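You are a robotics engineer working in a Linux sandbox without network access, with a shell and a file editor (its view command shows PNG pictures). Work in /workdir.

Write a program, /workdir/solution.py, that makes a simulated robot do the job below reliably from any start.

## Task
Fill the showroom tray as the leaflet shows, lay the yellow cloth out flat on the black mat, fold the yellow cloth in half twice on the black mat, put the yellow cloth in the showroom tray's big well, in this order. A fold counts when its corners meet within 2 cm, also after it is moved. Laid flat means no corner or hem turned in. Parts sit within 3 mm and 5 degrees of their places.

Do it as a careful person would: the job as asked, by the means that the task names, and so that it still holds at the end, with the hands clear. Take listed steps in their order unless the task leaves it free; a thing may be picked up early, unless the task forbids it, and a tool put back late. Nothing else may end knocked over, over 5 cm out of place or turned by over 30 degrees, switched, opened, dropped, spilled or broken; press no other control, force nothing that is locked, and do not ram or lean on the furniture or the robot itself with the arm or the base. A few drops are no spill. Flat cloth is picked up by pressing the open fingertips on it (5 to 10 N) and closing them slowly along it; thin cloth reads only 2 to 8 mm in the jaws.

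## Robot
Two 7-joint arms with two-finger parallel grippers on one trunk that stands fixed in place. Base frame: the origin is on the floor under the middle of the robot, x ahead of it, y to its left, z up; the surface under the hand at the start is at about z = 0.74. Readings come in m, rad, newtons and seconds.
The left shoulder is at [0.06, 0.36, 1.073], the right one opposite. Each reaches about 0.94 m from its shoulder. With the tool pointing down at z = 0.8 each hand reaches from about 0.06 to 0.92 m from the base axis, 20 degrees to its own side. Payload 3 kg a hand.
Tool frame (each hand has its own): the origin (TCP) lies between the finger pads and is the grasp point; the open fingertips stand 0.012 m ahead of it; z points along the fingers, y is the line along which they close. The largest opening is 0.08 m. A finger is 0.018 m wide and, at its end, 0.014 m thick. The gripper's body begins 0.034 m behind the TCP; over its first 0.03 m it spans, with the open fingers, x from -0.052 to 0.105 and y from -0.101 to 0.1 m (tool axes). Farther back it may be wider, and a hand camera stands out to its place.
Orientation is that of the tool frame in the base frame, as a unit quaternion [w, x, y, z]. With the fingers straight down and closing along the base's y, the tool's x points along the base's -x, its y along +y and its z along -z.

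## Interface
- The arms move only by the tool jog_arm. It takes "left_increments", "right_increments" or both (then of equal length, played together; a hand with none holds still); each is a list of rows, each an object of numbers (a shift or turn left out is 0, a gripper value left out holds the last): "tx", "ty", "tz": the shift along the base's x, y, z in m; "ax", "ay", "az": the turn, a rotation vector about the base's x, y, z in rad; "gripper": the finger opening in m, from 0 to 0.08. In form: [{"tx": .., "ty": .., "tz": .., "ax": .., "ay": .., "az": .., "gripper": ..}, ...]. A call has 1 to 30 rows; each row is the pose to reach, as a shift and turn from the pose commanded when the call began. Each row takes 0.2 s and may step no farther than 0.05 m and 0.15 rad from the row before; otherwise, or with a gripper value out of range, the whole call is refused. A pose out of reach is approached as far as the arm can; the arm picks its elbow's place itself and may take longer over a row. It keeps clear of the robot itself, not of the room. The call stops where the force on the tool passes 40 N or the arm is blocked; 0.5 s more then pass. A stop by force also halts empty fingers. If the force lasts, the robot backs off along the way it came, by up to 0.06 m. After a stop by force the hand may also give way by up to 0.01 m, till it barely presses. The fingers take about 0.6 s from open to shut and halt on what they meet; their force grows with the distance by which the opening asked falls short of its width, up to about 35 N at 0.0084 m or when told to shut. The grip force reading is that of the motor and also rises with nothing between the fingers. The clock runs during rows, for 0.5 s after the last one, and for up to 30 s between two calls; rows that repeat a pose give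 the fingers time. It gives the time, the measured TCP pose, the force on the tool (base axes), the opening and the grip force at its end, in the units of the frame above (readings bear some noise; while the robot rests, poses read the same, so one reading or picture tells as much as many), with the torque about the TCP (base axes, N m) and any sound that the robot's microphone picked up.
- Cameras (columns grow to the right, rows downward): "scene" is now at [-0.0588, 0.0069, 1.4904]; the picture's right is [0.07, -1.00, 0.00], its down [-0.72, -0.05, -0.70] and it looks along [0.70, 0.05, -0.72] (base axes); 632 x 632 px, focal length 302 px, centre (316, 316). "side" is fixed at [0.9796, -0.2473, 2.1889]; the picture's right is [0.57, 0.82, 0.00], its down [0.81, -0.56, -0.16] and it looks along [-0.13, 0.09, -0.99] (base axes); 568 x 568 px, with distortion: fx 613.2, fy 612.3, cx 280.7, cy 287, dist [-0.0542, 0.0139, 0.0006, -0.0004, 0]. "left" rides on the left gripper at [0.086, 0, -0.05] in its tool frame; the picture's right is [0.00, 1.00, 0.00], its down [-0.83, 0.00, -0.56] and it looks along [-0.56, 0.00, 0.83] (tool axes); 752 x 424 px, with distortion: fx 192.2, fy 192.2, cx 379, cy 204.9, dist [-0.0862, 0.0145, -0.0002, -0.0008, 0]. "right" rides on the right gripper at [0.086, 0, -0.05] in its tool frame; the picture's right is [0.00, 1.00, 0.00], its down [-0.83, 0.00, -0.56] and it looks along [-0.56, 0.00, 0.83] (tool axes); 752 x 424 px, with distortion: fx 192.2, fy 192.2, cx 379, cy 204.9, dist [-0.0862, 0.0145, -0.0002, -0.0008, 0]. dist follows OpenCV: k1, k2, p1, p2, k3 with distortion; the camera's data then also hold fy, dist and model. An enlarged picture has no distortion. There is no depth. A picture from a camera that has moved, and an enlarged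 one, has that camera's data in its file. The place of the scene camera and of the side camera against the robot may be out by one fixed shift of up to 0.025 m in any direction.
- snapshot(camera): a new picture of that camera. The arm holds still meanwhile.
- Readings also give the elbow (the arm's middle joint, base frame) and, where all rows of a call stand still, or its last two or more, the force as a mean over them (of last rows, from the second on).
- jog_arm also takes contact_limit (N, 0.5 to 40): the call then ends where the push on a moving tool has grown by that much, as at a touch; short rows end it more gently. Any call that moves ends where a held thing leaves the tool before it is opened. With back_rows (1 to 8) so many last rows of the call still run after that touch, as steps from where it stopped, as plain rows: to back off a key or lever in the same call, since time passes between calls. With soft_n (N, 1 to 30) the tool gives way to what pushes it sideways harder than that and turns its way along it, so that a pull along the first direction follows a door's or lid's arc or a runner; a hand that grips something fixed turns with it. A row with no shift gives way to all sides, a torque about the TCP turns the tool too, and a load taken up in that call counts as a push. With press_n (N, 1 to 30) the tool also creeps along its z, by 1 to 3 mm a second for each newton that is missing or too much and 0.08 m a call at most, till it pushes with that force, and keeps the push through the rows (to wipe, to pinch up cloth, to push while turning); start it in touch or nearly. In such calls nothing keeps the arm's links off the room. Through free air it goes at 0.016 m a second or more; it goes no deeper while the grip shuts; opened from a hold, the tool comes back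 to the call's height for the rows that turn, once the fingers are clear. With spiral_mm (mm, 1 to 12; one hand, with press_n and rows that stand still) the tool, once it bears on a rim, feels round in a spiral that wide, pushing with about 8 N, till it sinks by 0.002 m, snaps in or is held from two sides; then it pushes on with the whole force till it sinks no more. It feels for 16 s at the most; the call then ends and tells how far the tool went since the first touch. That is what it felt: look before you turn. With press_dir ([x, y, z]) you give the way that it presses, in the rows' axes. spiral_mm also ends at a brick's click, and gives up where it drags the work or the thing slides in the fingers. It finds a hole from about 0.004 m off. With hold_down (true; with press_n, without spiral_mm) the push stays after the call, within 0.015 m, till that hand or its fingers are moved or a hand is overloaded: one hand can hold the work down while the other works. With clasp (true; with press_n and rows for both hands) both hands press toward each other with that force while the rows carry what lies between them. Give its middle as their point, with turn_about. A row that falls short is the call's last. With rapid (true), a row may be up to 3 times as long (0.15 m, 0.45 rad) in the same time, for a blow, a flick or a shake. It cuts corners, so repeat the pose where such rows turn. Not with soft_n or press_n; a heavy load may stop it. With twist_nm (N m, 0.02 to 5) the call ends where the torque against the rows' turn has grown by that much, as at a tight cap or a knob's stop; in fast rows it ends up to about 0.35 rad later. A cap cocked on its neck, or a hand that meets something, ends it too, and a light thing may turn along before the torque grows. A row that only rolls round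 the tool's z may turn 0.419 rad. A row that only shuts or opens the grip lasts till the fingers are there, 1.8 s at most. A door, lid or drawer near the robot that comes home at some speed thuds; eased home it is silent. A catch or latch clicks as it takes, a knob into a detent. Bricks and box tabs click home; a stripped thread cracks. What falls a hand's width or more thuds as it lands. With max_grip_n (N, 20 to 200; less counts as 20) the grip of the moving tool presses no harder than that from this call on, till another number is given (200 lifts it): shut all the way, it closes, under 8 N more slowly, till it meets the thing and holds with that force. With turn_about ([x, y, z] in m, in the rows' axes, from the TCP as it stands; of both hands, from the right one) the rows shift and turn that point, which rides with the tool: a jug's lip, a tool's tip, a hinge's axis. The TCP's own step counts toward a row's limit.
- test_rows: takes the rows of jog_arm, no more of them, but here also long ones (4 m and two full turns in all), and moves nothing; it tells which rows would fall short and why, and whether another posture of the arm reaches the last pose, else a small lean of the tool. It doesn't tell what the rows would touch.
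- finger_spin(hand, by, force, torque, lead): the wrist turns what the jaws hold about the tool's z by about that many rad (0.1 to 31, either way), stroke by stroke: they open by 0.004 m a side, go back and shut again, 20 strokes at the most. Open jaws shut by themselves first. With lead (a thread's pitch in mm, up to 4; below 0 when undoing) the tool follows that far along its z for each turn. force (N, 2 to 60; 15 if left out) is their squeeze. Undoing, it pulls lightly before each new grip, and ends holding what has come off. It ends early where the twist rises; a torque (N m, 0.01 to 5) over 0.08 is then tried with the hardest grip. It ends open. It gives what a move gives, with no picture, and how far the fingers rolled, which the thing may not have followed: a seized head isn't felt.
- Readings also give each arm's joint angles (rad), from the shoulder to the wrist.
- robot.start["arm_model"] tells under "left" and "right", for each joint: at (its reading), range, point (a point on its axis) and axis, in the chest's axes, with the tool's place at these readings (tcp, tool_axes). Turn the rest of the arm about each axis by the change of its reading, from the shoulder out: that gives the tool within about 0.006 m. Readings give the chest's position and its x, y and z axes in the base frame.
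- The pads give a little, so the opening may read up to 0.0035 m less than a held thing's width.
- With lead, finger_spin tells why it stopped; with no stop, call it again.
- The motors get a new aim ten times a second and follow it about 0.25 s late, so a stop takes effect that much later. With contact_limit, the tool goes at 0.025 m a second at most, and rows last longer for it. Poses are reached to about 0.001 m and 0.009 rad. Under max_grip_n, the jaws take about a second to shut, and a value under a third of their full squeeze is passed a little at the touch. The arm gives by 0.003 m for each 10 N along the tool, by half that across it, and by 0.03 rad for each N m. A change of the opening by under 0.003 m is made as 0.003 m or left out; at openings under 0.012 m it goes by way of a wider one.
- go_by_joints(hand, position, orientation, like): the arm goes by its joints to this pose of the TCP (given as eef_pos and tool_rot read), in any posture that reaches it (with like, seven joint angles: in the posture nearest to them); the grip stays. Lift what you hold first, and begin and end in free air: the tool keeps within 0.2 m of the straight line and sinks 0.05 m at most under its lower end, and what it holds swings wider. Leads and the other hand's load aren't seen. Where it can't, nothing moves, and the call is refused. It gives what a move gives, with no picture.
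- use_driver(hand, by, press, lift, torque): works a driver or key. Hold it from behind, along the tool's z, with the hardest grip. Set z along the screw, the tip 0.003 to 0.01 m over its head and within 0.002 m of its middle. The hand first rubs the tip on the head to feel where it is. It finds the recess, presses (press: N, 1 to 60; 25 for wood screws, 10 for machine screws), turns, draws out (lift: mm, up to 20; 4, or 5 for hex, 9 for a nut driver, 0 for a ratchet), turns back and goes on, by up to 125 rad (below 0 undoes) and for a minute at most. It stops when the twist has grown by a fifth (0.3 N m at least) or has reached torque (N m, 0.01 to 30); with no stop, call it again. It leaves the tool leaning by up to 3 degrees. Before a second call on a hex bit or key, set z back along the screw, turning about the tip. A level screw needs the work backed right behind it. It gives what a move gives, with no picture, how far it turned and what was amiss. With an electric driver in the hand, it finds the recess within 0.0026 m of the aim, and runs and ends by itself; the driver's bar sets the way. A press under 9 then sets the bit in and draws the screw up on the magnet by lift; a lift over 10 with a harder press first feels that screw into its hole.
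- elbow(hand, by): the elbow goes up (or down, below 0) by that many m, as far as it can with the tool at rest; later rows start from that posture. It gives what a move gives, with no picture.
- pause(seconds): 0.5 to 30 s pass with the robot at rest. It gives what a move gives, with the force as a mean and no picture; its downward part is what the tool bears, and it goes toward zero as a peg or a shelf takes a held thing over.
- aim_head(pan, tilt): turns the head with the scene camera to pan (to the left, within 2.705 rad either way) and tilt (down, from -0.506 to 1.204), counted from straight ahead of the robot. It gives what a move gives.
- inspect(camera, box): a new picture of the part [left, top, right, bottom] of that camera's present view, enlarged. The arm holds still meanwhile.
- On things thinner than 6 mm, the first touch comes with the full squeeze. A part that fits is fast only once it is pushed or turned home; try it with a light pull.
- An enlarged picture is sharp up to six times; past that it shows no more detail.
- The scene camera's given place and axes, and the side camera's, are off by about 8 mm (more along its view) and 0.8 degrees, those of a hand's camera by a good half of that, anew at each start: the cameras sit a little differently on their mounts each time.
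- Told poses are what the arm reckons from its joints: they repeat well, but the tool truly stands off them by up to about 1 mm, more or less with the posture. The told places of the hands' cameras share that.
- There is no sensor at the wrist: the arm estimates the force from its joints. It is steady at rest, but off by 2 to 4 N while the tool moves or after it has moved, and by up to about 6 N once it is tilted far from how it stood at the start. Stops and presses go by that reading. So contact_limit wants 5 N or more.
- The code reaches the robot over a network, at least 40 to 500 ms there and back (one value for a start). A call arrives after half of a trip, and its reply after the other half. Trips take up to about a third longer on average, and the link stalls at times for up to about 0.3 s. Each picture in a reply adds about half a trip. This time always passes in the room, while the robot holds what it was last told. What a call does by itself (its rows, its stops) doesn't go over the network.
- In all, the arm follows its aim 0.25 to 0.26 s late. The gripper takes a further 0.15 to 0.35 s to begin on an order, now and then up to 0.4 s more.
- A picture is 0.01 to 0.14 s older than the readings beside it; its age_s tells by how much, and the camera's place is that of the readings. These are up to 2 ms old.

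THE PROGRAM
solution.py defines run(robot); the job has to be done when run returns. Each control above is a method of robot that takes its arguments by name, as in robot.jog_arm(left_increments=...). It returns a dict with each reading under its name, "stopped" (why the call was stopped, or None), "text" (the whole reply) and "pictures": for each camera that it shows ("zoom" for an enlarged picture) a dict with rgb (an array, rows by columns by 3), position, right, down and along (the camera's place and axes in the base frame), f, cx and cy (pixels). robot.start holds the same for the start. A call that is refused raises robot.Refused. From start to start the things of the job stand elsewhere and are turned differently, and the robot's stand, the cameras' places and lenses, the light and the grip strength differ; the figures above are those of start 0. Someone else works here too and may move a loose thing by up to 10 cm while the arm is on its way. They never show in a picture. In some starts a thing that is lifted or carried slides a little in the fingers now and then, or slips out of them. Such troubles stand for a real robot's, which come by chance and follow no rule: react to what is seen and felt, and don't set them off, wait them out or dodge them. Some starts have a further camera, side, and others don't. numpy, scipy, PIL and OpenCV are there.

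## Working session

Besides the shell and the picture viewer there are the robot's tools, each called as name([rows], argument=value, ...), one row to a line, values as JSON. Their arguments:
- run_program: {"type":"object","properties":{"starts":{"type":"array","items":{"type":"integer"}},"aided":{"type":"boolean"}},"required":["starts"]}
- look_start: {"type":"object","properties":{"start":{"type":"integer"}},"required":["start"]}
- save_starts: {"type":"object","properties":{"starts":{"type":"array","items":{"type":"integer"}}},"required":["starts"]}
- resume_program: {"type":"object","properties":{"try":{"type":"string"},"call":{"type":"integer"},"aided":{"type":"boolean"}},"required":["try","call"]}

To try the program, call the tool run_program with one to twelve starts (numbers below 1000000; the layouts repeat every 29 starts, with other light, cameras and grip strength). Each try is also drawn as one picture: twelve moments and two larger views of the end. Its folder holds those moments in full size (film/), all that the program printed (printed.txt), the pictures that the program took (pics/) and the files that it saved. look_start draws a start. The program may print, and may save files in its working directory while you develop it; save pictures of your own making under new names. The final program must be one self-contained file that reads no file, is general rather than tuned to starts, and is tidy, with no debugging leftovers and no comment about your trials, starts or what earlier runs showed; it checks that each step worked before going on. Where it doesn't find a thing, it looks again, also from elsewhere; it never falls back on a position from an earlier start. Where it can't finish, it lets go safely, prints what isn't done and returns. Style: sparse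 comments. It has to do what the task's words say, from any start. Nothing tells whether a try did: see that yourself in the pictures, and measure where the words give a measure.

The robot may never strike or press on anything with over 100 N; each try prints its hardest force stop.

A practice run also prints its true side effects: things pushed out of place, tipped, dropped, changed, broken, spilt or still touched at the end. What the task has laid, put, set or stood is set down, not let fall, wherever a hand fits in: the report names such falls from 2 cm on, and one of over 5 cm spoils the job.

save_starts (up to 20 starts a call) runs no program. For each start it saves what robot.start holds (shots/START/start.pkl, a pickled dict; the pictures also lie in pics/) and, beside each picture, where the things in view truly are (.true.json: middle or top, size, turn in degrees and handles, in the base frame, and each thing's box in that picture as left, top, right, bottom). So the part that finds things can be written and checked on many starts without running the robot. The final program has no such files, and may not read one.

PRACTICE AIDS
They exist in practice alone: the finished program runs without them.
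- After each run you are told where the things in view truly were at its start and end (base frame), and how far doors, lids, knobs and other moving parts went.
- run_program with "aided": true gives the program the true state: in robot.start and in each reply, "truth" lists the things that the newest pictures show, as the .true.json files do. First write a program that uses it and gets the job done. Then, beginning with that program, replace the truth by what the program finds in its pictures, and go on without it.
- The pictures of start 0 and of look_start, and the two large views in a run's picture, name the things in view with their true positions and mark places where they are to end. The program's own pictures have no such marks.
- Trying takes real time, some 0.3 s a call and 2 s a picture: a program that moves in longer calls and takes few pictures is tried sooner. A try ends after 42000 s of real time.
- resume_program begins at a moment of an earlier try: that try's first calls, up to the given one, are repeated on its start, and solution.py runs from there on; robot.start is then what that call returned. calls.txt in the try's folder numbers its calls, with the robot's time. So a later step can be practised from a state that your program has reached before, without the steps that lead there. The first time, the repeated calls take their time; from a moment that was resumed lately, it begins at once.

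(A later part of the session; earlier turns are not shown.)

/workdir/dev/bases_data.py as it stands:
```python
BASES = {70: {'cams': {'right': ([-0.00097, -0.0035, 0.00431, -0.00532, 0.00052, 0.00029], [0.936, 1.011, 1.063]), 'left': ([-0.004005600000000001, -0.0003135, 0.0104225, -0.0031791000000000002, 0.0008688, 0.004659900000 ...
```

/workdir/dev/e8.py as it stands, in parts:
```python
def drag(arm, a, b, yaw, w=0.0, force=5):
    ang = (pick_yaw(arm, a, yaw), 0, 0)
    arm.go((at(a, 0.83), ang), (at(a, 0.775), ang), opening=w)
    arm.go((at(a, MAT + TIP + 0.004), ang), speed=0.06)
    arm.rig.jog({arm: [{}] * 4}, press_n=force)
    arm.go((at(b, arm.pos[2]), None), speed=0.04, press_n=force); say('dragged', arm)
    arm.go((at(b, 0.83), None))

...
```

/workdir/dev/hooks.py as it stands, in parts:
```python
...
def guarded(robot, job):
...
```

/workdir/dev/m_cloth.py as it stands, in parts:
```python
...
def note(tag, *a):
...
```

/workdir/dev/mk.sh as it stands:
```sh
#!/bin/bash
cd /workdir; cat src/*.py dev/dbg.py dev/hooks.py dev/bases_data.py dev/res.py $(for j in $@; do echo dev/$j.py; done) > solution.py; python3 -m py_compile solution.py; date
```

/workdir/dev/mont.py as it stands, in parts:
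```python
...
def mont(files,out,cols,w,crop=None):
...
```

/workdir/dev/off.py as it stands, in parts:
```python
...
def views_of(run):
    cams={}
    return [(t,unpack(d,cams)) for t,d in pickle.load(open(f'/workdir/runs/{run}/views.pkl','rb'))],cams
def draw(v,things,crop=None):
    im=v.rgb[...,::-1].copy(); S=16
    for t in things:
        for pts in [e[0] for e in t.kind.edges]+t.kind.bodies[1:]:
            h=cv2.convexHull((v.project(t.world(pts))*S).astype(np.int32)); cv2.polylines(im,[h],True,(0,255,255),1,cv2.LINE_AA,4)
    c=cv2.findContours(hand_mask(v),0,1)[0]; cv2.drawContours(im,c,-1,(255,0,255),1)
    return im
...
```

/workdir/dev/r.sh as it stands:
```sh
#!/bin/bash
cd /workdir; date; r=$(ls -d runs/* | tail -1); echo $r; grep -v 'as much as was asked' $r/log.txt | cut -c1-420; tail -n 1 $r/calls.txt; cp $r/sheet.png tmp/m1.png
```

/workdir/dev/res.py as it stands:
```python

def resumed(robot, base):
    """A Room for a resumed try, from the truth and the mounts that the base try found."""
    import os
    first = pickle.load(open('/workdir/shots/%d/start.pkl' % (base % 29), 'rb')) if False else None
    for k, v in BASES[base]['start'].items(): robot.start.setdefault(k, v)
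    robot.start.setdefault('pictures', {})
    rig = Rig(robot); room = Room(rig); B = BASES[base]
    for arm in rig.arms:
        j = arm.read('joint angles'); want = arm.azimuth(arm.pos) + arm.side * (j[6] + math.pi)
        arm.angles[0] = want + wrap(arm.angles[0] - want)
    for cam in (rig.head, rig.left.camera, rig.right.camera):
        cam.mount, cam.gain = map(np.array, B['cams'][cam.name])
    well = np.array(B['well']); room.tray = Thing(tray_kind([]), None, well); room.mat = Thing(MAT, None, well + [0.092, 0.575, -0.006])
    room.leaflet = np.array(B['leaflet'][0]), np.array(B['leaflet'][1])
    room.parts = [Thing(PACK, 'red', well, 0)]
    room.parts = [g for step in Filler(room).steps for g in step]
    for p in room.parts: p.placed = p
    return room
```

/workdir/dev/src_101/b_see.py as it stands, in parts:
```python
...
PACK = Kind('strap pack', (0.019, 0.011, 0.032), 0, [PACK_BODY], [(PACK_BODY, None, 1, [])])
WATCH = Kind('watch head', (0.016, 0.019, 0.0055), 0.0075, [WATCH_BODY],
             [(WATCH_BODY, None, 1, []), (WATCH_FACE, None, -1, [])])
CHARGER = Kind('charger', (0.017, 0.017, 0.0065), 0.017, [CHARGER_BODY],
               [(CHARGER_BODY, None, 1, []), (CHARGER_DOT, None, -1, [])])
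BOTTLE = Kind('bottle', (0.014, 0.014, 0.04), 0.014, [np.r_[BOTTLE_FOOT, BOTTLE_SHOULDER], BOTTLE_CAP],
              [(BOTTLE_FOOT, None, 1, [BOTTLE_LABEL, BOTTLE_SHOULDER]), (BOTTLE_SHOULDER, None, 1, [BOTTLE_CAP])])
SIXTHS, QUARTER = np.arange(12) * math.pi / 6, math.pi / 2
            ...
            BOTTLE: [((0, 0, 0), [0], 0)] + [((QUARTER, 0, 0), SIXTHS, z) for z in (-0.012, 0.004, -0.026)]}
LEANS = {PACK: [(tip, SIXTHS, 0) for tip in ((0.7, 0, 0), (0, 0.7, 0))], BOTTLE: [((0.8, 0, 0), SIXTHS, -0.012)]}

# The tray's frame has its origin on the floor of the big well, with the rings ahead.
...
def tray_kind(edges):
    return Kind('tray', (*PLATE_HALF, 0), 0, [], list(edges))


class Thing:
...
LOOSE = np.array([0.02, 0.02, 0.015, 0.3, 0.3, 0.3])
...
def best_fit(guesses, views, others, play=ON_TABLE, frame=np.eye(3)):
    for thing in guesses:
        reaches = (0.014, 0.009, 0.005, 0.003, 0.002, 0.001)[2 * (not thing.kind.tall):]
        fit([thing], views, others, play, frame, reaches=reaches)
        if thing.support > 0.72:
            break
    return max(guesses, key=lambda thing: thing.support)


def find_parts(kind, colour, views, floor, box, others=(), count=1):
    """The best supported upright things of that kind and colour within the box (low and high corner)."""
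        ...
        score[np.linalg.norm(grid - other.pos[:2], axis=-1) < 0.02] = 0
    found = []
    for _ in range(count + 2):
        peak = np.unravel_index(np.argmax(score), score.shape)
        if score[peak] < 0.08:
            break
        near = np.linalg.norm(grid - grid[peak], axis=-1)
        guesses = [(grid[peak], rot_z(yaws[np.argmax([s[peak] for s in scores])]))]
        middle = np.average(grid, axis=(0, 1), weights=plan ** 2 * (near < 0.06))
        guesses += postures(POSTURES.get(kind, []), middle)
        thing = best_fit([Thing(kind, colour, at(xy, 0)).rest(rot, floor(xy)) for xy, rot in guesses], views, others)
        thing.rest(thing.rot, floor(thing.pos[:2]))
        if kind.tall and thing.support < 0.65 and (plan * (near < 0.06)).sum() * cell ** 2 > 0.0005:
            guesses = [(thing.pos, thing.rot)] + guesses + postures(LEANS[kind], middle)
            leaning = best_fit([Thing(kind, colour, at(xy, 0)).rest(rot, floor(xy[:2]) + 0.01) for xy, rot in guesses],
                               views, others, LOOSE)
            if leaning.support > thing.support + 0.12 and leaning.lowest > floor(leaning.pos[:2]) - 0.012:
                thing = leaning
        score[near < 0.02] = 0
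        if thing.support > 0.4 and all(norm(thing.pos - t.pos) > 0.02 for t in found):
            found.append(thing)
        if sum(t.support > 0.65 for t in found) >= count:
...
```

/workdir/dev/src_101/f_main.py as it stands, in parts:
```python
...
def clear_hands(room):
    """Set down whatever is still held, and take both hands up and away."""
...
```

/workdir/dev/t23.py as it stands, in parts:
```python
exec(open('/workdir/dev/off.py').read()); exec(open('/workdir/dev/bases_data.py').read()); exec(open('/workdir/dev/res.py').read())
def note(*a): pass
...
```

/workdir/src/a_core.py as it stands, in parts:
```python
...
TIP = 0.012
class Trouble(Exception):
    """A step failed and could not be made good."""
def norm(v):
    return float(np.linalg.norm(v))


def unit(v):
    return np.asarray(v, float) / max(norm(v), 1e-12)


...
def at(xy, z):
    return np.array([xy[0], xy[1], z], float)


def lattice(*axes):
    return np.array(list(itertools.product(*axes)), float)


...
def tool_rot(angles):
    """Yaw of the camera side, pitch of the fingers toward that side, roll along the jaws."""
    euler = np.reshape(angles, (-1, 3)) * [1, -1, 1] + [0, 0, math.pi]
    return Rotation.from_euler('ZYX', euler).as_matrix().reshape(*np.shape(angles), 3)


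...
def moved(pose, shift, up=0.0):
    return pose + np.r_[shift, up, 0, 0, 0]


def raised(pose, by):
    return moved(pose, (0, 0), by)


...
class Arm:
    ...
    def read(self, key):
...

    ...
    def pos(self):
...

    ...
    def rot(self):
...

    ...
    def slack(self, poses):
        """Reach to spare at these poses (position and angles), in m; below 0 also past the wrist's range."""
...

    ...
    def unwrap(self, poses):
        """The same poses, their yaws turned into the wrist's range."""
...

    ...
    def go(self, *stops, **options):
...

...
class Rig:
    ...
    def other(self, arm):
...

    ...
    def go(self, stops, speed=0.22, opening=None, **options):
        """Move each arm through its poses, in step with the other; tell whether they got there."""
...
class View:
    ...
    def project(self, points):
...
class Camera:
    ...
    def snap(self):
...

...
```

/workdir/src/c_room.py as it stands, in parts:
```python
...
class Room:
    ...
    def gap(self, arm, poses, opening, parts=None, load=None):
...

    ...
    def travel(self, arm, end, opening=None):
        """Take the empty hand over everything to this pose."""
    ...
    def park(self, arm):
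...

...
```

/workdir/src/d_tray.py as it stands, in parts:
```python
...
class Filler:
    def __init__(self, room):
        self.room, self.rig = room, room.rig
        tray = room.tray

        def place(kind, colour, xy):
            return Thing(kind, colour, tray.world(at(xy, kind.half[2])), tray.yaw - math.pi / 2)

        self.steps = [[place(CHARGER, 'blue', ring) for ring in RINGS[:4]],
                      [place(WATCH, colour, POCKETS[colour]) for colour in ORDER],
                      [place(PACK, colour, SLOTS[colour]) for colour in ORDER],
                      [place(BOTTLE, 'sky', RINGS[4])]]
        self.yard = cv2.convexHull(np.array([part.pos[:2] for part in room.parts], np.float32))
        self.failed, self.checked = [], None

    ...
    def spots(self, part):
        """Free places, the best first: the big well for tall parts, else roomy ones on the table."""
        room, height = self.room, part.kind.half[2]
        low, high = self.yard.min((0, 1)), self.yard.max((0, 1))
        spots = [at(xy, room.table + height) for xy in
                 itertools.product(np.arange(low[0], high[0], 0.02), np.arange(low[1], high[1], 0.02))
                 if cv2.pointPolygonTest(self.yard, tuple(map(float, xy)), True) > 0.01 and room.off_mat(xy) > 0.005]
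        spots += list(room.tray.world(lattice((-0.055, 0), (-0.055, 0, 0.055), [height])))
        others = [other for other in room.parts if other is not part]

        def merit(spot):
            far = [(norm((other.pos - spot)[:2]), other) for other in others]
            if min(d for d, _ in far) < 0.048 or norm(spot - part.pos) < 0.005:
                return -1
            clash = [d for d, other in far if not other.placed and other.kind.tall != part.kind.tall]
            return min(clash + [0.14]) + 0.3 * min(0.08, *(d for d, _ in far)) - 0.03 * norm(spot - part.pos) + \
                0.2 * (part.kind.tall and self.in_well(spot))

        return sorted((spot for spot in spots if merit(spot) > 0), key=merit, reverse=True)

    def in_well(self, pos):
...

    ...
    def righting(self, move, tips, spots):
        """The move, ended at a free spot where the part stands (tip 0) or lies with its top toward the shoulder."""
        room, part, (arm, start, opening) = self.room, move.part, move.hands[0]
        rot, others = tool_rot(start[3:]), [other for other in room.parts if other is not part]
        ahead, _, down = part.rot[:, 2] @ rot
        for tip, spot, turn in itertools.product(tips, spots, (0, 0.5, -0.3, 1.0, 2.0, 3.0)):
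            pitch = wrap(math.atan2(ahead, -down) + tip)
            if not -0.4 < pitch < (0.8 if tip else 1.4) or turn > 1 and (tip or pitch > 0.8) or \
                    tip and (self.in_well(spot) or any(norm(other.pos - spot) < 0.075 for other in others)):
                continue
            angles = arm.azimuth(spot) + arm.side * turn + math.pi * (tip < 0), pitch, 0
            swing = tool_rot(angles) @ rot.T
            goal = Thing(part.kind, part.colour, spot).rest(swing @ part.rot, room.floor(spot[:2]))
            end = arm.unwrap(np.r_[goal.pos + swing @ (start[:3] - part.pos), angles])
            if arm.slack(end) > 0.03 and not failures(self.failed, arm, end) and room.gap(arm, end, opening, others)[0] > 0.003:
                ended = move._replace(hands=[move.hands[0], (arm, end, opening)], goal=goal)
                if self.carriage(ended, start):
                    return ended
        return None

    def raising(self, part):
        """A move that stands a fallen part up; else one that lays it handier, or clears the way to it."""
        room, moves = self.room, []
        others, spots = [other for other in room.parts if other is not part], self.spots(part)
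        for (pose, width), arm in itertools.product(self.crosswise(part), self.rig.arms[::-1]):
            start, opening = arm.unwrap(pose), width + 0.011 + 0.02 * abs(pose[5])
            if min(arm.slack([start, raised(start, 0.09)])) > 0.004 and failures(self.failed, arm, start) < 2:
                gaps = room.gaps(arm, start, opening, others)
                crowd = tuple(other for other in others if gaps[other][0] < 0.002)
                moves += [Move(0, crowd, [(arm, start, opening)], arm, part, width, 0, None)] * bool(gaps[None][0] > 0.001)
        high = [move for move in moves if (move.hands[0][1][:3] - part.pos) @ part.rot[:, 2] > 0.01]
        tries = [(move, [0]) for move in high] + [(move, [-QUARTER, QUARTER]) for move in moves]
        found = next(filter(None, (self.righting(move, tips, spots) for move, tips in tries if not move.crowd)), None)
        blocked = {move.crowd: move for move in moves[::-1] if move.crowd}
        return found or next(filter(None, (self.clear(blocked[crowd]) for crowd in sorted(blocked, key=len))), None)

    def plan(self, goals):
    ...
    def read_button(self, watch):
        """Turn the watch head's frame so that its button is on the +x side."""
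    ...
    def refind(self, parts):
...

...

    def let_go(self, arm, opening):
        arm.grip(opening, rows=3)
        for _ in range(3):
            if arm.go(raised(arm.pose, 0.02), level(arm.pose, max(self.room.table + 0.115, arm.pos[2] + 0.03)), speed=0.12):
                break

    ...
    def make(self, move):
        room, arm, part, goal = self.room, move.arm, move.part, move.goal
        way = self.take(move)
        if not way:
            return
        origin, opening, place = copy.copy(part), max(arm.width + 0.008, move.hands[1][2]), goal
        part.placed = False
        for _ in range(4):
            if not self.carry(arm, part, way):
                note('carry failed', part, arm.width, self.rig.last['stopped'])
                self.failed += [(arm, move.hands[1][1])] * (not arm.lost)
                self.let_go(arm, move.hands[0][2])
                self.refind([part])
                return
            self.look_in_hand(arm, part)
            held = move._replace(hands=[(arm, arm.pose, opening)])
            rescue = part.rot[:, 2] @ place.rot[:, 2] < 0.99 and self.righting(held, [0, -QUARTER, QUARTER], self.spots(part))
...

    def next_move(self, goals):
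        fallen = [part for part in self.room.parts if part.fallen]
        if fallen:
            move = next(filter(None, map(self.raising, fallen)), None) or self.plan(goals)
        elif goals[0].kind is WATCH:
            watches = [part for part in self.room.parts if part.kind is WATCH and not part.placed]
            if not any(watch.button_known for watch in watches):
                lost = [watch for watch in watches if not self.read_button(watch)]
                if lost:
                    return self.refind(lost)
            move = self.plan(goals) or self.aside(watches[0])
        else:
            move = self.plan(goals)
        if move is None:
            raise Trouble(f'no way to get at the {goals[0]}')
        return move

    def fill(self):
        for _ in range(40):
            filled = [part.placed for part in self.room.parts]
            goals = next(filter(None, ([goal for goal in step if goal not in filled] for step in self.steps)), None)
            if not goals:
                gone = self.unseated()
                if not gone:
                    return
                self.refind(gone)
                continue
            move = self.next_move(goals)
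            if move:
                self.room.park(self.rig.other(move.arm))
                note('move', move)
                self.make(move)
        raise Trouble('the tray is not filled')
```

```bash
cd /workdir && python3 - <<'E'
import sys; sys.path.insert(0,'.')
from dev.ed import sub
s=open('src/d_tray.py').read()
old=s[s.index("    def next_move(self, goals):"):s.index("    def fill(self):")]
sub('src/d_tray.py', (old, '''    def next_move(self, goals):
        due = [part for part in self.room.parts if part.kind is goals[0].kind and not part.placed]
        watches = [part for part in due if part.kind is WATCH and not part.fallen]
        move = next(filter(None, (self.raising(part) for part in self.room.parts if part.fallen)), None)
        if not move and not any(watch.button_known for watch in watches):
            lost = [watch for watch in watches if not self.read_button(watch)]
            if lost:
                return self.refind(lost)
        move = move or self.plan(goals) or next(filter(None, map(self.aside, watches)), None)
        if not move and not any(self.drag(part) for part in due if part.fallen or not part.kind.tall):
            raise Trouble(f'no way to get at the {goals[0]}')
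        return move

'''),
("for _ in range(40):", "for _ in range(60):"),
("(0, 0.5, -0.3, 1.0, 2.0, 3.0)", "(0, 0.5, -0.3, 0.75, 1.0, 2.0, 3.0)"),
("turn > 1 and (tip or pitch > 0.8) or \\\n                    tip and (self.in_well(spot)", "pitch > 0.8 and not 0 < turn <= 1 or \\\n                    tip and (turn > 1 or self.in_well(spot)"),
("""        high = [move for move in moves if (move.hands[0][1][:3] - part.pos) @ part.rot[:, 2] > 0.01]
        tries = [(move, [0]) for move in high] + [(move, [-QUARTER, QUARTER]) for move in moves]
""", """        lowest, highest = (0.01, 1) if part.kind.tall else (0.008, 0.0125)
        high = [move for move in moves if lowest < (move.hands[0][1][:3] - part.pos) @ part.rot[:, 2] < highest]
        tries = [(move, [0]) for move in high] + [(move, [-QUARTER, QUARTER]) for move in moves if part.kind.tall]
"""),
("""    def let_go(self, arm, opening):""", '''    def drag(self, part):
        """Draw a lying part that no hold reaches into the open, under the fingertips; tell whether a hand got to it."""
        room, others = self.room, [other for other in self.room.parts if other is not part]
        shift = 0.04 * unit((room.tray.pos[:2] if self.in_well(part.pos) else self.yard.mean((0, 1))) - part.pos[:2])
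        top, angles = at(part.pos, 2 * part.pos[2] - part.lowest + 0.005), lattice(SIXTHS, (0, 0.3, 0.6), [0])
        for arm in self.rig.arms[::-1]:
            poses = arm.unwrap(np.c_[top - TIP * tool_rot(angles)[..., 2], angles])
            spare = np.min([np.minimum(arm.slack(some), room.gap(arm, some, 0.003, others))
                            for some in (poses, moved(poses, shift), raised(poses, 0.09))], axis=0)
            pose = poses[np.argmax(np.minimum(spare, 0.01) - 0.005 * angles[:, 1])]
            room.park(self.rig.other(arm))
            if spare.max() > 0.003 and room.travel(arm, raised(pose, 0.09), 0.003):
                note('drag', part, pose, shift)
                if arm.go(pose, speed=0.05, contact_limit=8):
                    arm.go(*[pose] * 8, moved(pose, shift), speed=0.02, press_n=7, press_dir=[0, 0, -1])
                self.let_go(arm, 0.003)
                self.refind([part])
                return True
        return False

    def let_go(self, arm, opening):'''))
sub('src/b_see.py',
("""LEANS = {PACK: [(tip, SIXTHS, 0) for tip in ((0.7, 0, 0), (0, 0.7, 0))], BOTTLE: [((0.8, 0, 0), SIXTHS, -0.012)]}
""", """LEANS = {PACK: [(tip, SIXTHS, 0) for tip in ((0.7, 0, 0), (0, 0.7, 0))], BOTTLE: [((0.8, 0, 0), SIXTHS, -0.012)],
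         WATCH: [(tip, SIXTHS, 0) for tip in ((0.5, 0, 0), (0, 0.5, 0))], CHARGER: [((0.5, 0, 0), SIXTHS, 0)]}
"""),
("""        if kind.tall and thing.support < 0.65 and (plan * (near < 0.06)).sum() * cell ** 2 > 0.0005:
""", """        if thing.support < 0.55 + 0.1 * kind.tall and (plan * around).sum() * cell ** 2 > 0.0001 + 0.0004 * kind.tall:
"""),
("""        middle = np.average(grid, axis=(0, 1), weights=plan ** 2 * (near < 0.06))
""", """        around = near < (0.06 if kind.tall else 0.03)
        middle = np.average(grid, axis=(0, 1), weights=plan ** 2 * around)
"""),
("[2 * (not thing.kind.tall):]", "[2 * (not thing.kind.tall and play is not LOOSE):]"))
E
tail -12 runs/088_start162/log.txt | cut -c1-200
cat > dev/t1.py <<'E'
exec(open('/workdir/dev/off.py').read())
V, cams = views_of('088_start162')
print([t for t, v in V[-22:]]); print([ (x['name'], x.get('centre'), x.get('tilt')) for x in V[-1][1].things if x.get('tilt')])
E
python3 dev/t1.py
```

```text
  File "solution.py", line 2270, in fill_tray
    Filler(room).fill()
    ~~~~~~~~~~~~~~~~~^^
  File "solution.py", line 1612, in fill
    self.make(move)
    ~~~~~~~~~^^^^^^
  File "solution.py", line 1541, in make
    self.refind([part])
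    ~~~~~~~~~~~^^^^^^^^
  File "solution.py", line 1424, in refind
    raise Trouble('not found: ' + ', '.join(str(Thing(kind, colour, UP)) for kind, colour in missing))
<run_path>.Trouble: not found: purple watch head
['close_view/look_in_hand@316', 'close_view/make@328', 'strays/take@338', 'close_view/take@338', 'close_view/look_in_hand@352', 'close_view/make@361', 'strays/take@370', 'close_view/take@370', 'look_down/look_over@389', 'look_down/look_over@390', 'look_down/look_over@392', 'look_down/look_over@394', 'look_down/look_over@395', 'look_down/look_over@396', 'look_down/look_over@398', 'look_down/look_over@400', 'look_down/look_over@401', 'look_down/look_over@403', 'look_down/look_over@407', 'look_down/look_over@411', 'look_down/look_over@413', 'look_down/look_over@414']
[('purple watch head', [0.715, -0.345, 0.764], 57)]
```

```bash
cd /workdir && sed -i 's/        around = near < (0.06 if kind.tall else 0.03)/        spot = near < (0.06 if kind.tall else 0.03)/; s/weights=plan \*\* 2 \* around/weights=plan ** 2 * spot/; s/(plan \* around).sum()/(plan * spot).sum()/' src/b_see.py && cat > dev/t1.py <<'E'
exec(open('/workdir/dev/off.py').read())
V, cams = views_of('088_start162')
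vs = [v for t, v in V[-14:]]; w = np.array([x for x in vs[0].things if 'well' in x['name']][0]['top']); print(w)
room = Room(None); room.tray = Thing(tray_kind([]), None, w); p = np.array([0.715, -0.345])
for use in (vs[:2], vs[7:11]):
    t0 = time.time(); f = find_parts(WATCH, 'purple', use, room.floor, (p - 0.13, p + 0.13))
    print([(x.pos, np.degrees(np.arccos(x.rot[2, 2])), x.support) for x in f], time.time() - t0)
ims = []
for v in vs[:2] + vs[7:11]:
    c = v.project(at(p, 0.764)); im = draw(v, f); ims.append(cv2.getRectSubPix(im, (160, 160), tuple(map(float, c))))
mont(ims, '/workdir/tmp/m1.png', 6, 250)
E
python3 dev/t1.py
```

```text
[ 0.638 -0.385  0.748]
[(array([ 0.7145, -0.3466,  0.7642]), np.float64(59.3860024530053), np.float32(0.6635844))] 0.4093763828277588
[(array([ 0.7142, -0.3464,  0.7636]), np.float64(56.47305169300897), np.float32(0.6410511))] 1.3114871978759766
```

View /workdir/tmp/m1.png

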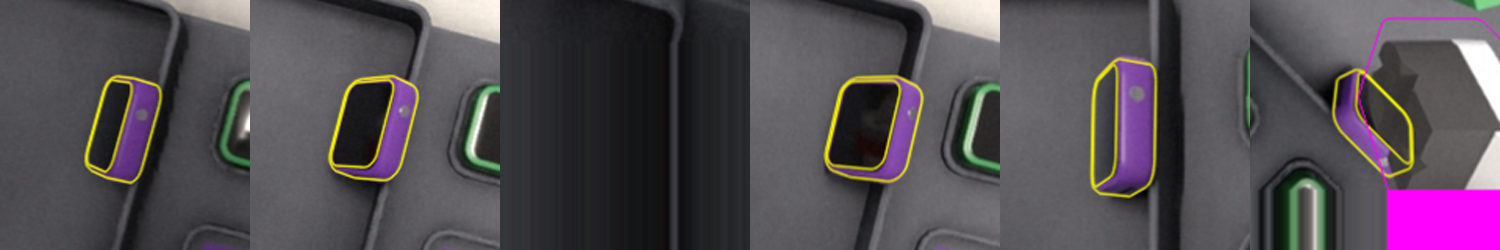

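```bash
cd /workdir && cat > dev/addbase2.py <<'E'
exec(open('/workdir/dev/off.py').read()); exec(open('/workdir/dev/bases_data.py').read())
for run in sys.argv[1:]:
    V, cams = views_of(run); w = [x for x in V[-1][1].things if 'well' in x['name']][0]['top']
    BASES[int(run.split('start')[1])] = dict(start=BASES[186]['start'], cams={n: (c.mount.tolist(), c.gain.tolist()) for n, c in cams.items()}, well=list(w), leaflet=[[w[0] + 0.275, w[1], 0.74], [-0.9, 0, 0.44]])
open('/workdir/dev/bases_data.py','w').write('\nBASES = '+repr(BASES)+'\n')
E
python3 dev/addbase2.py 088_start162 106_start185 045_start103
cat > dev/rt.py <<'E'

MOMENTS = {387: 162, 680: 185}
def job(robot):
    room = resumed(robot, MOMENTS[min(MOMENTS, key=lambda t: abs(t - SPY[0].t))]); rig = room.rig
    clear_hands(room); rig.head.snap()
    w = room.tray.pos; room.parts = [Thing(PACK, 'red', w + [x, y, 0]) for x in (-0.08, 0.25) for y in (0.13, 0.37)]
    F = Filler(room); room.parts = []; lost = []
    for t in SPY[0].things:
        k = {'pack': PACK, 'head': WATCH, 'charger': CHARGER, 'bottle': BOTTLE}.get(t['name'].split()[-1])
        if k:
            p = Thing(k, {CHARGER: 'blue', BOTTLE: 'sky'}.get(k, t['name'].split()[0]), t['centre'], math.radians(t['yaw'])); room.parts.append(p)
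            p.placed = next((g for s in F.steps for g in s if g.kind is k and norm(g.pos - p.pos) < 0.004), False)
            if t.get('tilt'): lost.append(p)
    print(len(room.parts), [str(p) for p in room.parts if not p.placed], *lost)
    F.refind(lost); F.fill(); clear_hands(room); return 'filled'
def run(robot): guarded(robot, job)
E
dev/mk.sh rt; grep -E "^(226|356) " runs/088_start162/calls.txt runs/106_start185/calls.txt
```

```text
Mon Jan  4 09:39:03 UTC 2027
runs/088_start162/calls.txt:226 385.6 s jog_arm
runs/106_start185/calls.txt:226 428.1 s jog_arm
runs/106_start185/calls.txt:356 679.0 s inspect
```

resume_program(try="088_start162", call=226, aided=true)

```text
start 162: the program ran to its end; ended at 720 s after 233 calls; force stops 0; side effects: none; picture: runs/111_start162/film.png
truly, at the start (base frame, m): small cleaner bottle middle [0.906, -0.16, 0.78], turned 15.0 degrees; round watch charger middle [0.638, -0.015, 0.746], turned 114.0 degrees; green watch head middle [0.669, -0.243, 0.745], turned -82.0 degrees; green strap pack middle [0.615, -0.084, 0.772], turned -110.0 degrees; round watch charger middle [0.79, -0.057, 0.746], turned -72.0 degrees; purple watch head middle [0.83, -0.139, 0.745], turned -172.0 degrees; purple strap pack middle [0.732, -0.094, 0.772], turned -59.0 degrees; round watch charger middle [0.678, -0.112, 0.746], turned 176.0 degrees; orange watch head middle [0.752, -0.18, 0.745], turned 63.0 degrees; orange strap pack middle [0.901, -0.097, 0.772], turned 146.0 degrees; round watch charger middle [0.559, -0.076, 0.746], turned 95.0 degrees; red watch head middle [0.679, -0.18, 0.745], turned -171.0 degrees; red strap pack middle [0.826, -0.207, 0.772], turned -38.0 degrees; yellow cloth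 middle [0.728, 0.203, 0.759], its own corners [[0.746, 0.3, 0.743], [0.713, 0.228, 0.743], [0.667, 0.086, 0.743], [0.656, 0.227, 0.747]], 27% lying open; black mat top [0.73, 0.19, 0.742], turned -90.0 degrees; showroom tray's big well top [0.638, -0.385, 0.748], turned -90.0 degrees
truly, at the end (base frame, m): small cleaner bottle middle [0.848, -0.525, 0.788], turned 0.0 degrees; round watch charger middle [0.849, -0.325, 0.754], turned 173.0 degrees; green watch head middle [0.771, -0.332, 0.753], turned -90.0 degrees; green strap pack middle [0.574, -0.521, 0.78], turned -90.0 degrees; round watch charger middle [0.849, -0.426, 0.754], turned -147.0 degrees; purple watch head middle [0.77, -0.393, 0.753], turned -90.0 degrees; purple strap pack middle [0.617, -0.521, 0.78], turned -90.0 degrees; round watch charger middle [0.848, -0.475, 0.754], turned 101.0 degrees; orange watch head middle [0.77, -0.456, 0.753], turned -90.0 degrees; orange strap pack middle [0.661, -0.52, 0.78], turned 90.0 degrees; round watch charger middle [0.849, -0.376, 0.754], turned 94.0 degrees; red watch head middle [0.77, -0.519, 0.753], turned -90.0 degrees; red strap pack middle [0.705, -0.52, 0.78], turned -90.0 degrees; yellow cloth middle [0.728, 0.203, 0.759], its own corners [[0.746, 0.3, 0.743], [0.713, 0.228, 0.743], [0.667, 0.086, 0.743], [0.656, 0.227, 0.747]], 27% lying open; black mat top [0.73, 0.19, 0.742], turned -90.0 degrees; showroom tray's big well top [0.638, -0.385, 0.748], turned -90.0 degrees
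filled
```

```bash
cd /workdir && dev/r.sh 2>&1 | cut -c1-200 | head -30
```

```text
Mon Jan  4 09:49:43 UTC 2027
runs/111_start162
13 ['bottle', 'green strap pack', 'purple watch head', 'purple strap pack', 'orange strap pack', 'red strap pack'] purple watch head
401 MOVE right green strap pack [ 0.6389 -0.3847] yaw -2.1 pitch 0.0 0.0 -> [ 0.583  -0.385   0.8    -2.0944]
410   hand: shift [0.  0.1 0.2] err [ 1.  -0.3  0. ] yaw 0 tilt 0/0 s0.52 w 0.0216 TRUE slide [-1.  0. -0.]
414   lowered green strap pack [ 0.0002 -0.0001  0.0005] [0. 0.]
416   down: [1.  0.2] err [ 1.  -0.3  0. ] yaw 180 tilt 0/0 s0.70 true-goal [0. 0. 0.] -120.0
416 MOVE right red strap pack [ 0.5835 -0.3304] yaw -2.1 pitch 0.0 0.0 -> [ 0.638 -0.44   0.8   -2.618]
427   hand: shift [-0.6 -0.6  0. ] err [ 1.2  0.1 -0.4] yaw 0 tilt 2/0 s0.65 w 0.0373 TRUE slide [-0. -0.  0.]
431   lowered red strap pack [-0.0003 -0.0001  0.0003] [0. 0.]
433   down: [0.4 0.4] err [ 1.  -0.4  0. ] yaw -180 tilt 0/0 s0.84 true-goal [-1.  0.  0.] -60.0
433 MOVE right red strap pack [ 0.638  -0.4404] yaw -2.6 pitch 0.0 0.0 -> [ 0.583  -0.33    0.8    -2.0944]
443   hand: shift [ 0.3 -0.6 -0.6] err [ 0.2 -0.3  0.9] yaw -180 tilt 0/0 s0.80 w 0.0373 TRUE slide [ 0. -0. -0.]
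447   lowered red strap pack [ 0.0001 -0.0002  0.    ] [0. 0.]
449   down: [0.7 0.8] err [ 0.5 -0.6  0. ] yaw 179 tilt 0/0 s0.71 true-goal [0. 0. 0.] -30.0
449 MOVE right red strap pack [ 0.5835 -0.3306] yaw -2.1 pitch 0.0 0.0 -> [ 0.638 -0.44   0.8   -2.618]
460   hand: shift [ 0.3 -0.5 -0.5] err [0.3 0.3 0.7] yaw -180 tilt 0/0 s0.65 w 0.0373 TRUE slide [-0. -1. -0.]
463   lowered red strap pack [-0.0004  0.      0.0006] [0. 0.]
466   down: [0.5 0.5] err [ 0.9 -0.5  0. ] yaw 180 tilt 0/0 s0.84 true-goal [-1.  0.  0.] -60.0
466 MOVE right red strap pack [ 0.6379 -0.4405] yaw -2.6 pitch 0.0 0.0 -> [ 0.583  -0.33    0.8    -2.0944]
476   hand: shift [ 0.6 -0.5 -0.2] err [0.9 0.6 0.1] yaw -180 tilt 0/0 s0.79 w 0.0373 TRUE slide [-1. -1.  0.]
480   lowered red strap pack [-0.0002 -0.0001  0.0002] [0. 0.]
482   down: [0.9 0.5] err [0.4 0.3 0. ] yaw 180 tilt 0/0 s0.68 true-goal [-1. -1.  0.] -30.0
482 MOVE right green strap pack [ 0.584  -0.3853] yaw -2.1 pitch 0.0 0.0 -> [ 0.578  -0.235   0.792  -2.0944]
497   hand: shift [ 0.5 -0.7 -0. ] err [ 1.1  0.1 -0.2] yaw -180 tilt 0/1 s0.79 w 0.0216 TRUE slide [-1. -1.  0.]
501   lowered green strap pack [-0.0002  0.      0.0002] [0. 0.]
504   down: [1.1 0.1] err [ 1.3 -0.   0. ] yaw -180 tilt 0/0 s0.85 true-goal [-1. -1.  0.] -120.0
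504 MOVE right red strap pack [ 0.5824 -0.3307] yaw -2.1 pitch 0.0 0.0 -> [ 0.638  -0.44    0.8    -3.1416]
514   hand: shift [-0.7 -0.4 -0.6] err [ 0.6 -0.2  0.5] yaw -180 tilt 0/0 s0.57 w 0.0373 TRUE slide [ 0. -0.  0.]
518   lowered red strap pack [0.0001 0.0003 0.    ] [0. 0.]
```

```bash
cd /workdir && grep -vE "hand:|lowered|down:|as much|check" runs/111_start162/log.txt | cut -c1-150 | tail -n +8
```

```text
504 MOVE right red strap pack [ 0.5824 -0.3307] yaw -2.1 pitch 0.0 0.0 -> [ 0.638  -0.44    0.8    -3.1416]
520 MOVE right purple watch head [ 0.7146 -0.3458] yaw -3.2 pitch -0.34998758157662996 0.6451861917001804 -> [ 0.7403 -0.2261  0.756  -1.8177]
543 MOVE right purple watch head [ 0.7388 -0.2358] yaw -0.2 pitch 0.0 0.0 -> [ 0.77   -0.394   0.7652 -3.1416]
565 MOVE right red strap pack [ 0.6377 -0.4398] yaw -3.1 pitch 0.0 0.0 -> [ 0.706  -0.5205  0.8    -3.1416]
582 MOVE right green strap pack [ 0.5783 -0.236 ] yaw -2.1 pitch 0.0 0.0 -> [ 0.574  -0.5205  0.8    -1.5708]
605 MOVE right purple strap pack [ 0.5837 -0.4395] yaw -2.6 pitch 0.0 0.0 -> [ 0.618  -0.5205  0.8    -3.1416]
623 MOVE right orange strap pack [ 0.9027 -0.0978] yaw -0.2 pitch 0.8 0.8 -> [ 0.638  -0.33    0.8    -1.1708]
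643 MOVE right orange strap pack [ 0.6327 -0.318 ] yaw -1.2 pitch 0.8036587804144272 0.7896520908047213 -> [ 0.6252 -0.2374  0.7878 -2.9286]
655 MOVE right orange strap pack [ 0.6403 -0.2345] yaw -3.0 pitch -0.34261566638893687 1.2207962863130088 -> [ 0.583  -0.33    0.802  -0.4427]
659   gone 0.22429906
665 MOVE right orange strap pack [ 0.628  -0.2379] yaw -4.5 pitch 0.0 0.0 -> [ 0.662  -0.5205  0.8    -3.1416]
688 MOVE right bottle [ 0.9078 -0.1606] yaw 0.3 pitch 0.65 0.65 -> [ 0.848 -0.525  0.821 -0.   ]
715   TRAY seen-old [ 1.7 -0.9  0. ] yaw 0.0024 0.0 s0.70 seen-true [ 1.7 -0.9  0. ]
```

```bash
cd /workdir && python3 - <<'E'
import sys; sys.path.insert(0,'.')
from dev.ed import sub
sub('src/d_tray.py',
("self.failed, self.checked = [], None", "self.failed, self.vacated, self.checked = [], [], None"),
("""        return sorted((spot for spot in spots if merit(spot) > 0), key=merit, reverse=True)
""", """        def visits(spot):
            return sum(name == str(part) and norm(pos - spot) < 0.015 for name, pos in self.vacated)

        return sorted((spot for spot in spots if merit(spot) > 0), key=lambda spot: visits(spot) - merit(spot))
"""),
("""        part.placed = False
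        for _ in range(4):""", """        part.placed = False
        self.vacated.append((str(part), origin.pos))
        for _ in range(4):"""))
E
dev/mk.sh rt
```

```text
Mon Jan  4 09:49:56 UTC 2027
```

resume_program(try="106_start185", call=356, aided=true)

```text
start 185: the program ran to its end; ended at 1876 s after 791 calls; force stops 0; side effects: none; picture: runs/112_start185/film.png
truly, at the start (base frame, m): small cleaner bottle middle [0.755, -0.072, 0.78], turned 15.0 degrees; round watch charger middle [0.652, -0.127, 0.746], turned -147.0 degrees; green watch head middle [0.679, -0.202, 0.745], turned -105.0 degrees; green strap pack middle [0.595, -0.06, 0.772], turned 173.0 degrees; round watch charger middle [0.847, -0.204, 0.746], turned 52.0 degrees; purple watch head middle [0.848, -0.031, 0.745], turned -30.0 degrees; purple strap pack middle [0.683, 0.022, 0.772], turned -103.0 degrees; round watch charger middle [0.667, -0.052, 0.746], turned -122.0 degrees; orange watch head middle [0.596, -0.201, 0.745], turned -43.0 degrees; orange strap pack middle [0.821, -0.129, 0.772], turned -135.0 degrees; round watch charger middle [0.736, 0.004, 0.746], turned -23.0 degrees; red watch head middle [0.596, 0.019, 0.745], turned 115.0 degrees; red strap pack middle [0.881, -0.145, 0.772], turned 171.0 degrees; yellow cloth middle [0.765, 0.223, 0.76], its own corners [[0.766, 0.321, 0.743], [0.743, 0.246, 0.743], [0.748, 0.087, 0.743], [0.702, 0.25, 0.746]], 27% lying open; black mat top [0.73, 0.24, 0.742], turned -90.0 degrees; showroom tray's big well top [0.638, -0.335, 0.748], turned -90.0 degrees
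truly, at the end (base frame, m): small cleaner bottle middle [0.64, -0.185, 0.78], turned 14.0 degrees; round watch charger middle [0.848, -0.276, 0.754], turned 18.0 degrees; green watch head middle [0.771, -0.282, 0.753], turned -90.0 degrees; green strap pack middle [0.574, -0.471, 0.78], turned -90.0 degrees; round watch charger middle [0.848, -0.326, 0.754], turned -83.0 degrees; purple watch head middle [0.771, -0.344, 0.753], turned -90.0 degrees; purple strap pack middle [0.66, -0.085, 0.751], turned 132.0 degrees; round watch charger middle [0.847, -0.425, 0.754], turned -107.0 degrees; orange watch head middle [0.77, -0.406, 0.753], turned -90.0 degrees; orange strap pack middle [0.738, -0.186, 0.772], turned -90.0 degrees; round watch charger middle [0.848, -0.376, 0.754], turned -38.0 degrees; red watch head middle [0.77, -0.469, 0.753], turned -90.0 degrees; red strap pack middle [0.706, -0.471, 0.78], turned -90.0 degrees; yellow cloth middle [0.765, 0.223, 0.76], its own corners [[0.766, 0.321, 0.743], [0.743, 0.246, 0.743], [0.748, 0.087, 0.743], [0.702, 0.25, 0.746]], 27% lying open; black mat top [0.73, 0.24, 0.742], turned -90.0 degrees; showroom tray's big well top [0.638, -0.335, 0.748], turned -90.0 degrees
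Trouble('the tray is not filled')
```

```bash
cd /workdir; grep -vE "hand:|lowered|down:|as much|check" runs/112_start185/log.txt | cut -c1-170
```

```text
13 ['bottle', 'green strap pack', 'purple watch head', 'purple strap pack', 'orange strap pack', 'red strap pack'] purple strap pack
704 MOVE right purple watch head [ 0.713 -0.025] yaw -1.6 pitch 0.0 0.0 -> [ 0.77   -0.344   0.7652 -3.1416]
730 MOVE right green strap pack [ 0.5828 -0.3339] yaw 0.0 pitch 0.0 0.0 -> [ 0.574  -0.4705  0.8    -0.    ]
759 MOVE right orange strap pack [ 0.821 -0.129] yaw -0.8 pitch 0.2 0.2 -> [ 0.662  -0.4705  0.8    -0.    ]
788 MOVE right red strap pack [ 0.881 -0.145] yaw -0.2 pitch 0.5 0.5 -> [ 0.583  -0.335   0.8    -4.1888]
817 MOVE right red strap pack [ 0.5834 -0.3349] yaw -2.6 pitch 0.0 0.0 -> [ 0.706  -0.4705  0.8    -3.1416]
846   drag purple strap pack [ 0.6814 -0.3882  0.787  -1.5708  0.      0.    ] [-0.0253  0.031 ]
870 MOVE right bottle [ 0.6386 -0.2809] yaw -3.1 pitch 0.0 0.0 -> [ 0.638  -0.185   0.813  -3.1416]
890 MOVE right orange strap pack [ 0.6615 -0.4705] yaw 0.0 pitch 0.0 0.0 -> [ 0.738 -0.185  0.792  0.   ]
   [904.9] stopped in row 5 (right hand): the held thing left the tool; the commanded pose is now the measured one
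905   carry failed orange strap pack 0.0294 stopped in row 5 (right hand): the held thing left the tool; the commanded pose is now the measured one
913 MOVE right orange strap pack [ 0.661  -0.4704] yaw 0.0 pitch 0.0 0.0 -> [ 0.738 -0.185  0.792  0.   ]
919   gone 0.29333332
926 MOVE right orange strap pack [ 0.661 -0.47 ] yaw 0.0 pitch 0.0 0.0 -> [ 0.738 -0.185  0.792  0.   ]
935   moved [ 0.0048  0.0007 -0.    ]
935 MOVE right orange strap pack [ 0.6658 -0.4694] yaw -0.0 pitch 0.0 0.0 -> [ 0.738 -0.185  0.792  0.   ]
959 MOVE right purple strap pack [ 0.6579 -0.3585] yaw 0.0 pitch 0.2999999999998072 0.2999996955426716 -> [ 0.658  -0.085   0.757  -2.4108]
989 MOVE right purple strap pack [ 0.6585 -0.0848] yaw -2.4 pitch 0.0 -7.667185553117406e-08 -> [ 0.6416 -0.0997  0.757  -2.4108]
1008 MOVE right purple strap pack [ 0.6582 -0.0849] yaw -2.4 pitch 0.0 -9.760912433876001e-08 -> [ 0.6416 -0.0997  0.757  -2.4108]
1026 MOVE right purple strap pack [ 0.6582 -0.0847] yaw -2.4 pitch 0.0 -1.1191138904464992e-07 -> [ 0.6416 -0.0997  0.757  -2.4108]
1044 MOVE right purple strap pack [ 0.6578 -0.0853] yaw -2.4 pitch 0.0 -8.558899766697436e-08 -> [ 0.6416 -0.0997  0.757  -2.4108]
1062 MOVE right purple strap pack [ 0.6593 -0.0852] yaw -2.4 pitch 0.0 -8.976400245330751e-08 -> [ 0.6416 -0.0997  0.757  -2.4108]
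1081 MOVE right purple strap pack [ 0.6581 -0.0852] yaw -2.4 pitch 0.0 -6.481830538973554e-08 -> [ 0.6416 -0.0997  0.757  -2.4108]
1100 MOVE right purple strap pack [ 0.658  -0.0847] yaw -2.4 pitch 0.0 -1.02907034005284e-07 -> [ 0.6416 -0.0997  0.757  -2.4108]
1119 MOVE right purple strap pack [ 0.6581 -0.0852] yaw -2.4 pitch 0.0 -9.743978246490315e-08 -> [ 0.6416 -0.0997  0.757  -2.4108]
1137 MOVE right purple strap pack [ 0.6587 -0.0848] yaw -2.4 pitch 0.0 -1.7103127802897689e-07 -> [ 0.6416 -0.0997  0.757  -2.4108]
1155 MOVE right purple strap pack [ 0.6583 -0.0853] yaw -2.4 pitch 0.0 -1.8816869618021315e-07 -> [ 0.6416 -0.0997  0.757  -2.4108]
1174 MOVE right purple strap pack [ 0.6582 -0.0846] yaw -2.4 pitch 0.0 2.811151311732374e-10 -> [ 0.6416 -0.0997  0.757  -2.4108]
1192 MOVE right purple strap pack [ 0.6585 -0.0851] yaw -2.4 pitch 0.0 -1.4739385090223323e-07 -> [ 0.6416 -0.0997  0.757  -2.4108]
1211 MOVE right purple strap pack [ 0.6588 -0.0852] yaw -2.4 pitch 0.0 -8.590325339952187e-08 -> [ 0.6416 -0.0997  0.757  -2.4108]
1230 MOVE right purple strap pack [ 0.6587 -0.0846] yaw -2.4 pitch 0.0 -1.8642457000339618e-07 -> [ 0.6416 -0.0997  0.757  -2.4108]
1248 MOVE right purple strap pack [ 0.6578 -0.0846] yaw -2.4 pitch 0.0 -1.9629188408032405e-07 -> [ 0.6416 -0.0997  0.757  -2.4108]
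1267 MOVE right purple strap pack [ 0.6581 -0.0852] yaw -2.4 pitch 0.0 -1.4365898026724722e-07 -> [ 0.6416 -0.0997  0.757  -2.4108]
1285 MOVE right purple strap pack [ 0.6581 -0.0852] yaw -2.4 pitch 0.0 -2.8641873361934245e-07 -> [ 0.6416 -0.0997  0.757  -2.4108]
1303 MOVE right purple strap pack [ 0.6583 -0.0847] yaw -2.4 pitch 0.0 -1.2919021497026506e-07 -> [ 0.6416 -0.0997  0.757  -2.4108]
1322 MOVE right purple strap pack [ 0.6581 -0.0858] yaw -2.4 pitch 0.0 -1.4417822136181258e-07 -> [ 0.6416 -0.0997  0.757  -2.4108]
1340 MOVE right purple strap pack [ 0.6576 -0.0849] yaw -2.4 pitch 0.0 -1.155222113524701e-07 -> [ 0.6416 -0.0997  0.757  -2.4108]
1359 MOVE right purple strap pack [ 0.6577 -0.0848] yaw -2.4 pitch 0.0 8.080629054774136e-09 -> [ 0.6416 -0.0997  0.757  -2.4108]
1378 MOVE right purple strap pack [ 0.6582 -0.0848] yaw -2.4 pitch 0.0 -1.721245155295037e-07 -> [ 0.6416 -0.0997  0.757  -2.4108]
1396 MOVE right purple strap pack [ 0.6582 -0.0843] yaw -2.4 pitch 0.0 -2.0772429909499124e-07 -> [ 0.6416 -0.0997  0.757  -2.4108]
1414 MOVE right purple strap pack [ 0.6577 -0.0846] yaw -2.4 pitch 0.0 2.1440332176325683e-08 -> [ 0.6416 -0.0997  0.757  -2.4108]
1434 MOVE right purple strap pack [ 0.6582 -0.085 ] yaw -2.4 pitch 0.0 -1.3398715026369246e-07 -> [ 0.6416 -0.0997  0.757  -2.4108]
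1452 MOVE right purple strap pack [ 0.6592 -0.0848] yaw -2.4 pitch 0.0 4.082967297591722e-08 -> [ 0.6416 -0.0997  0.757  -2.4108]
1470 MOVE right purple strap pack [ 0.6584 -0.0844] yaw -2.4 pitch 0.0 -9.016383417659313e-08 -> [ 0.6416 -0.0997  0.757  -2.4108]
1488 MOVE right purple strap pack [ 0.6582 -0.0844] yaw -2.4 pitch 0.0 -1.186638547423513e-07 -> [ 0.6416 -0.0997  0.757  -2.4108]
1507 MOVE right purple strap pack [ 0.6582 -0.0852] yaw -2.4 pitch 0.0 -3.9207343149882945e-08 -> [ 0.6416 -0.0997  0.757  -2.4108]
1526 MOVE right purple strap pack [ 0.6589 -0.0853] yaw -2.4 pitch 0.0 -1.1943092115274112e-07 -> [ 0.6416 -0.0997  0.757  -2.4108]
1544 MOVE right purple strap pack [ 0.6583 -0.0852] yaw -2.4 pitch 0.0 -1.9250137883730645e-07 -> [ 0.6416 -0.0997  0.757  -2.4108]
1562 MOVE right purple strap pack [ 0.6586 -0.0851] yaw -2.4 pitch 0.0 -6.963679055616012e-08 -> [ 0.6416 -0.0997  0.757  -2.4108]
1581 MOVE right purple strap pack [ 0.6579 -0.0848] yaw -2.4 pitch 0.0 -8.486711244870548e-08 -> [ 0.6416 -0.0997  0.757  -2.4108]
1600 MOVE right purple strap pack [ 0.6588 -0.0845] yaw -2.4 pitch 0.0 -1.9532856931903098e-07 -> [ 0.6416 -0.0997  0.757  -2.4108]
1618 MOVE right purple strap pack [ 0.6579 -0.0848] yaw -2.4 pitch 0.0 -9.239003162520021e-08 -> [ 0.6416 -0.0997  0.757  -2.4108]
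1636 MOVE right purple strap pack [ 0.6585 -0.0854] yaw -2.4 pitch 0.0 7.71106734021032e-10 -> [ 0.6416 -0.0997  0.757  -2.4108]
1654 MOVE right purple strap pack [ 0.6583 -0.0855] yaw -2.4 pitch 0.0 -1.8927391742806776e-07 -> [ 0.6416 -0.0997  0.757  -2.4108]
1673 MOVE right purple strap pack [ 0.6584 -0.0852] yaw -2.4 pitch 0.0 -8.151710506609788e-08 -> [ 0.6416 -0.0997  0.757  -2.4108]
1691 MOVE right purple strap pack [ 0.658  -0.0845] yaw -2.4 pitch 0.0 -1.9168404330471844e-07 -> [ 0.6416 -0.0997  0.757  -2.4108]
1710 MOVE right purple strap pack [ 0.6582 -0.0851] yaw -2.4 pitch 0.0 -7.409373203870473e-08 -> [ 0.6416 -0.0997  0.757  -2.4108]
1728 MOVE right purple strap pack [ 0.6584 -0.0848] yaw -2.4 pitch 0.0 -2.4617581528829646e-07 -> [ 0.6416 -0.0997  0.757  -2.4108]
1746 MOVE right purple strap pack [ 0.6584 -0.0848] yaw -2.4 pitch 0.0 -1.878967417212607e-07 -> [ 0.6416 -0.0997  0.757  -2.4108]
1765 MOVE right purple strap pack [ 0.6588 -0.085 ] yaw -2.4 pitch 0.0 -6.886641568115692e-08 -> [ 0.6416 -0.0997  0.757  -2.4108]
1783 MOVE right purple strap pack [ 0.6578 -0.0855] yaw -2.4 pitch 0.0 -9.71757678769336e-08 -> [ 0.6416 -0.0997  0.757  -2.4108]
1802 MOVE right purple strap pack [ 0.6581 -0.0852] yaw -2.4 pitch 0.0 1.734113341811394e-08 -> [ 0.6416 -0.0997  0.757  -2.4108]
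1820 MOVE right purple strap pack [ 0.6584 -0.0844] yaw -2.4 pitch 0.0 -4.564900724091103e-08 -> [ 0.6416 -0.0997  0.757  -2.4108]
1838 MOVE right purple strap pack [ 0.6585 -0.0853] yaw -2.4 pitch 0.0 -2.0275570911110208e-07 -> [ 0.6416 -0.0997  0.757  -2.4108]
1857 MOVE right purple strap pack [ 0.6586 -0.085 ] yaw -2.4 pitch 0.0 -1.272746539271452e-07 -> [ 0.6416 -0.0997  0.757  -2.4108]
Traceback (most recent call last):
  File "solution.py", line 2436, in guarded
    end = job(robot)
  File "solution.py", line 2500, in job
    F.refind(lost); F.fill(); clear_hands(room); return 'filled'
                    ~~~~~~^^
  File "solution.py", line 1645, in fill
    raise Trouble('the tray is not filled')
<run_path>.Trouble: the tray is not filled
```

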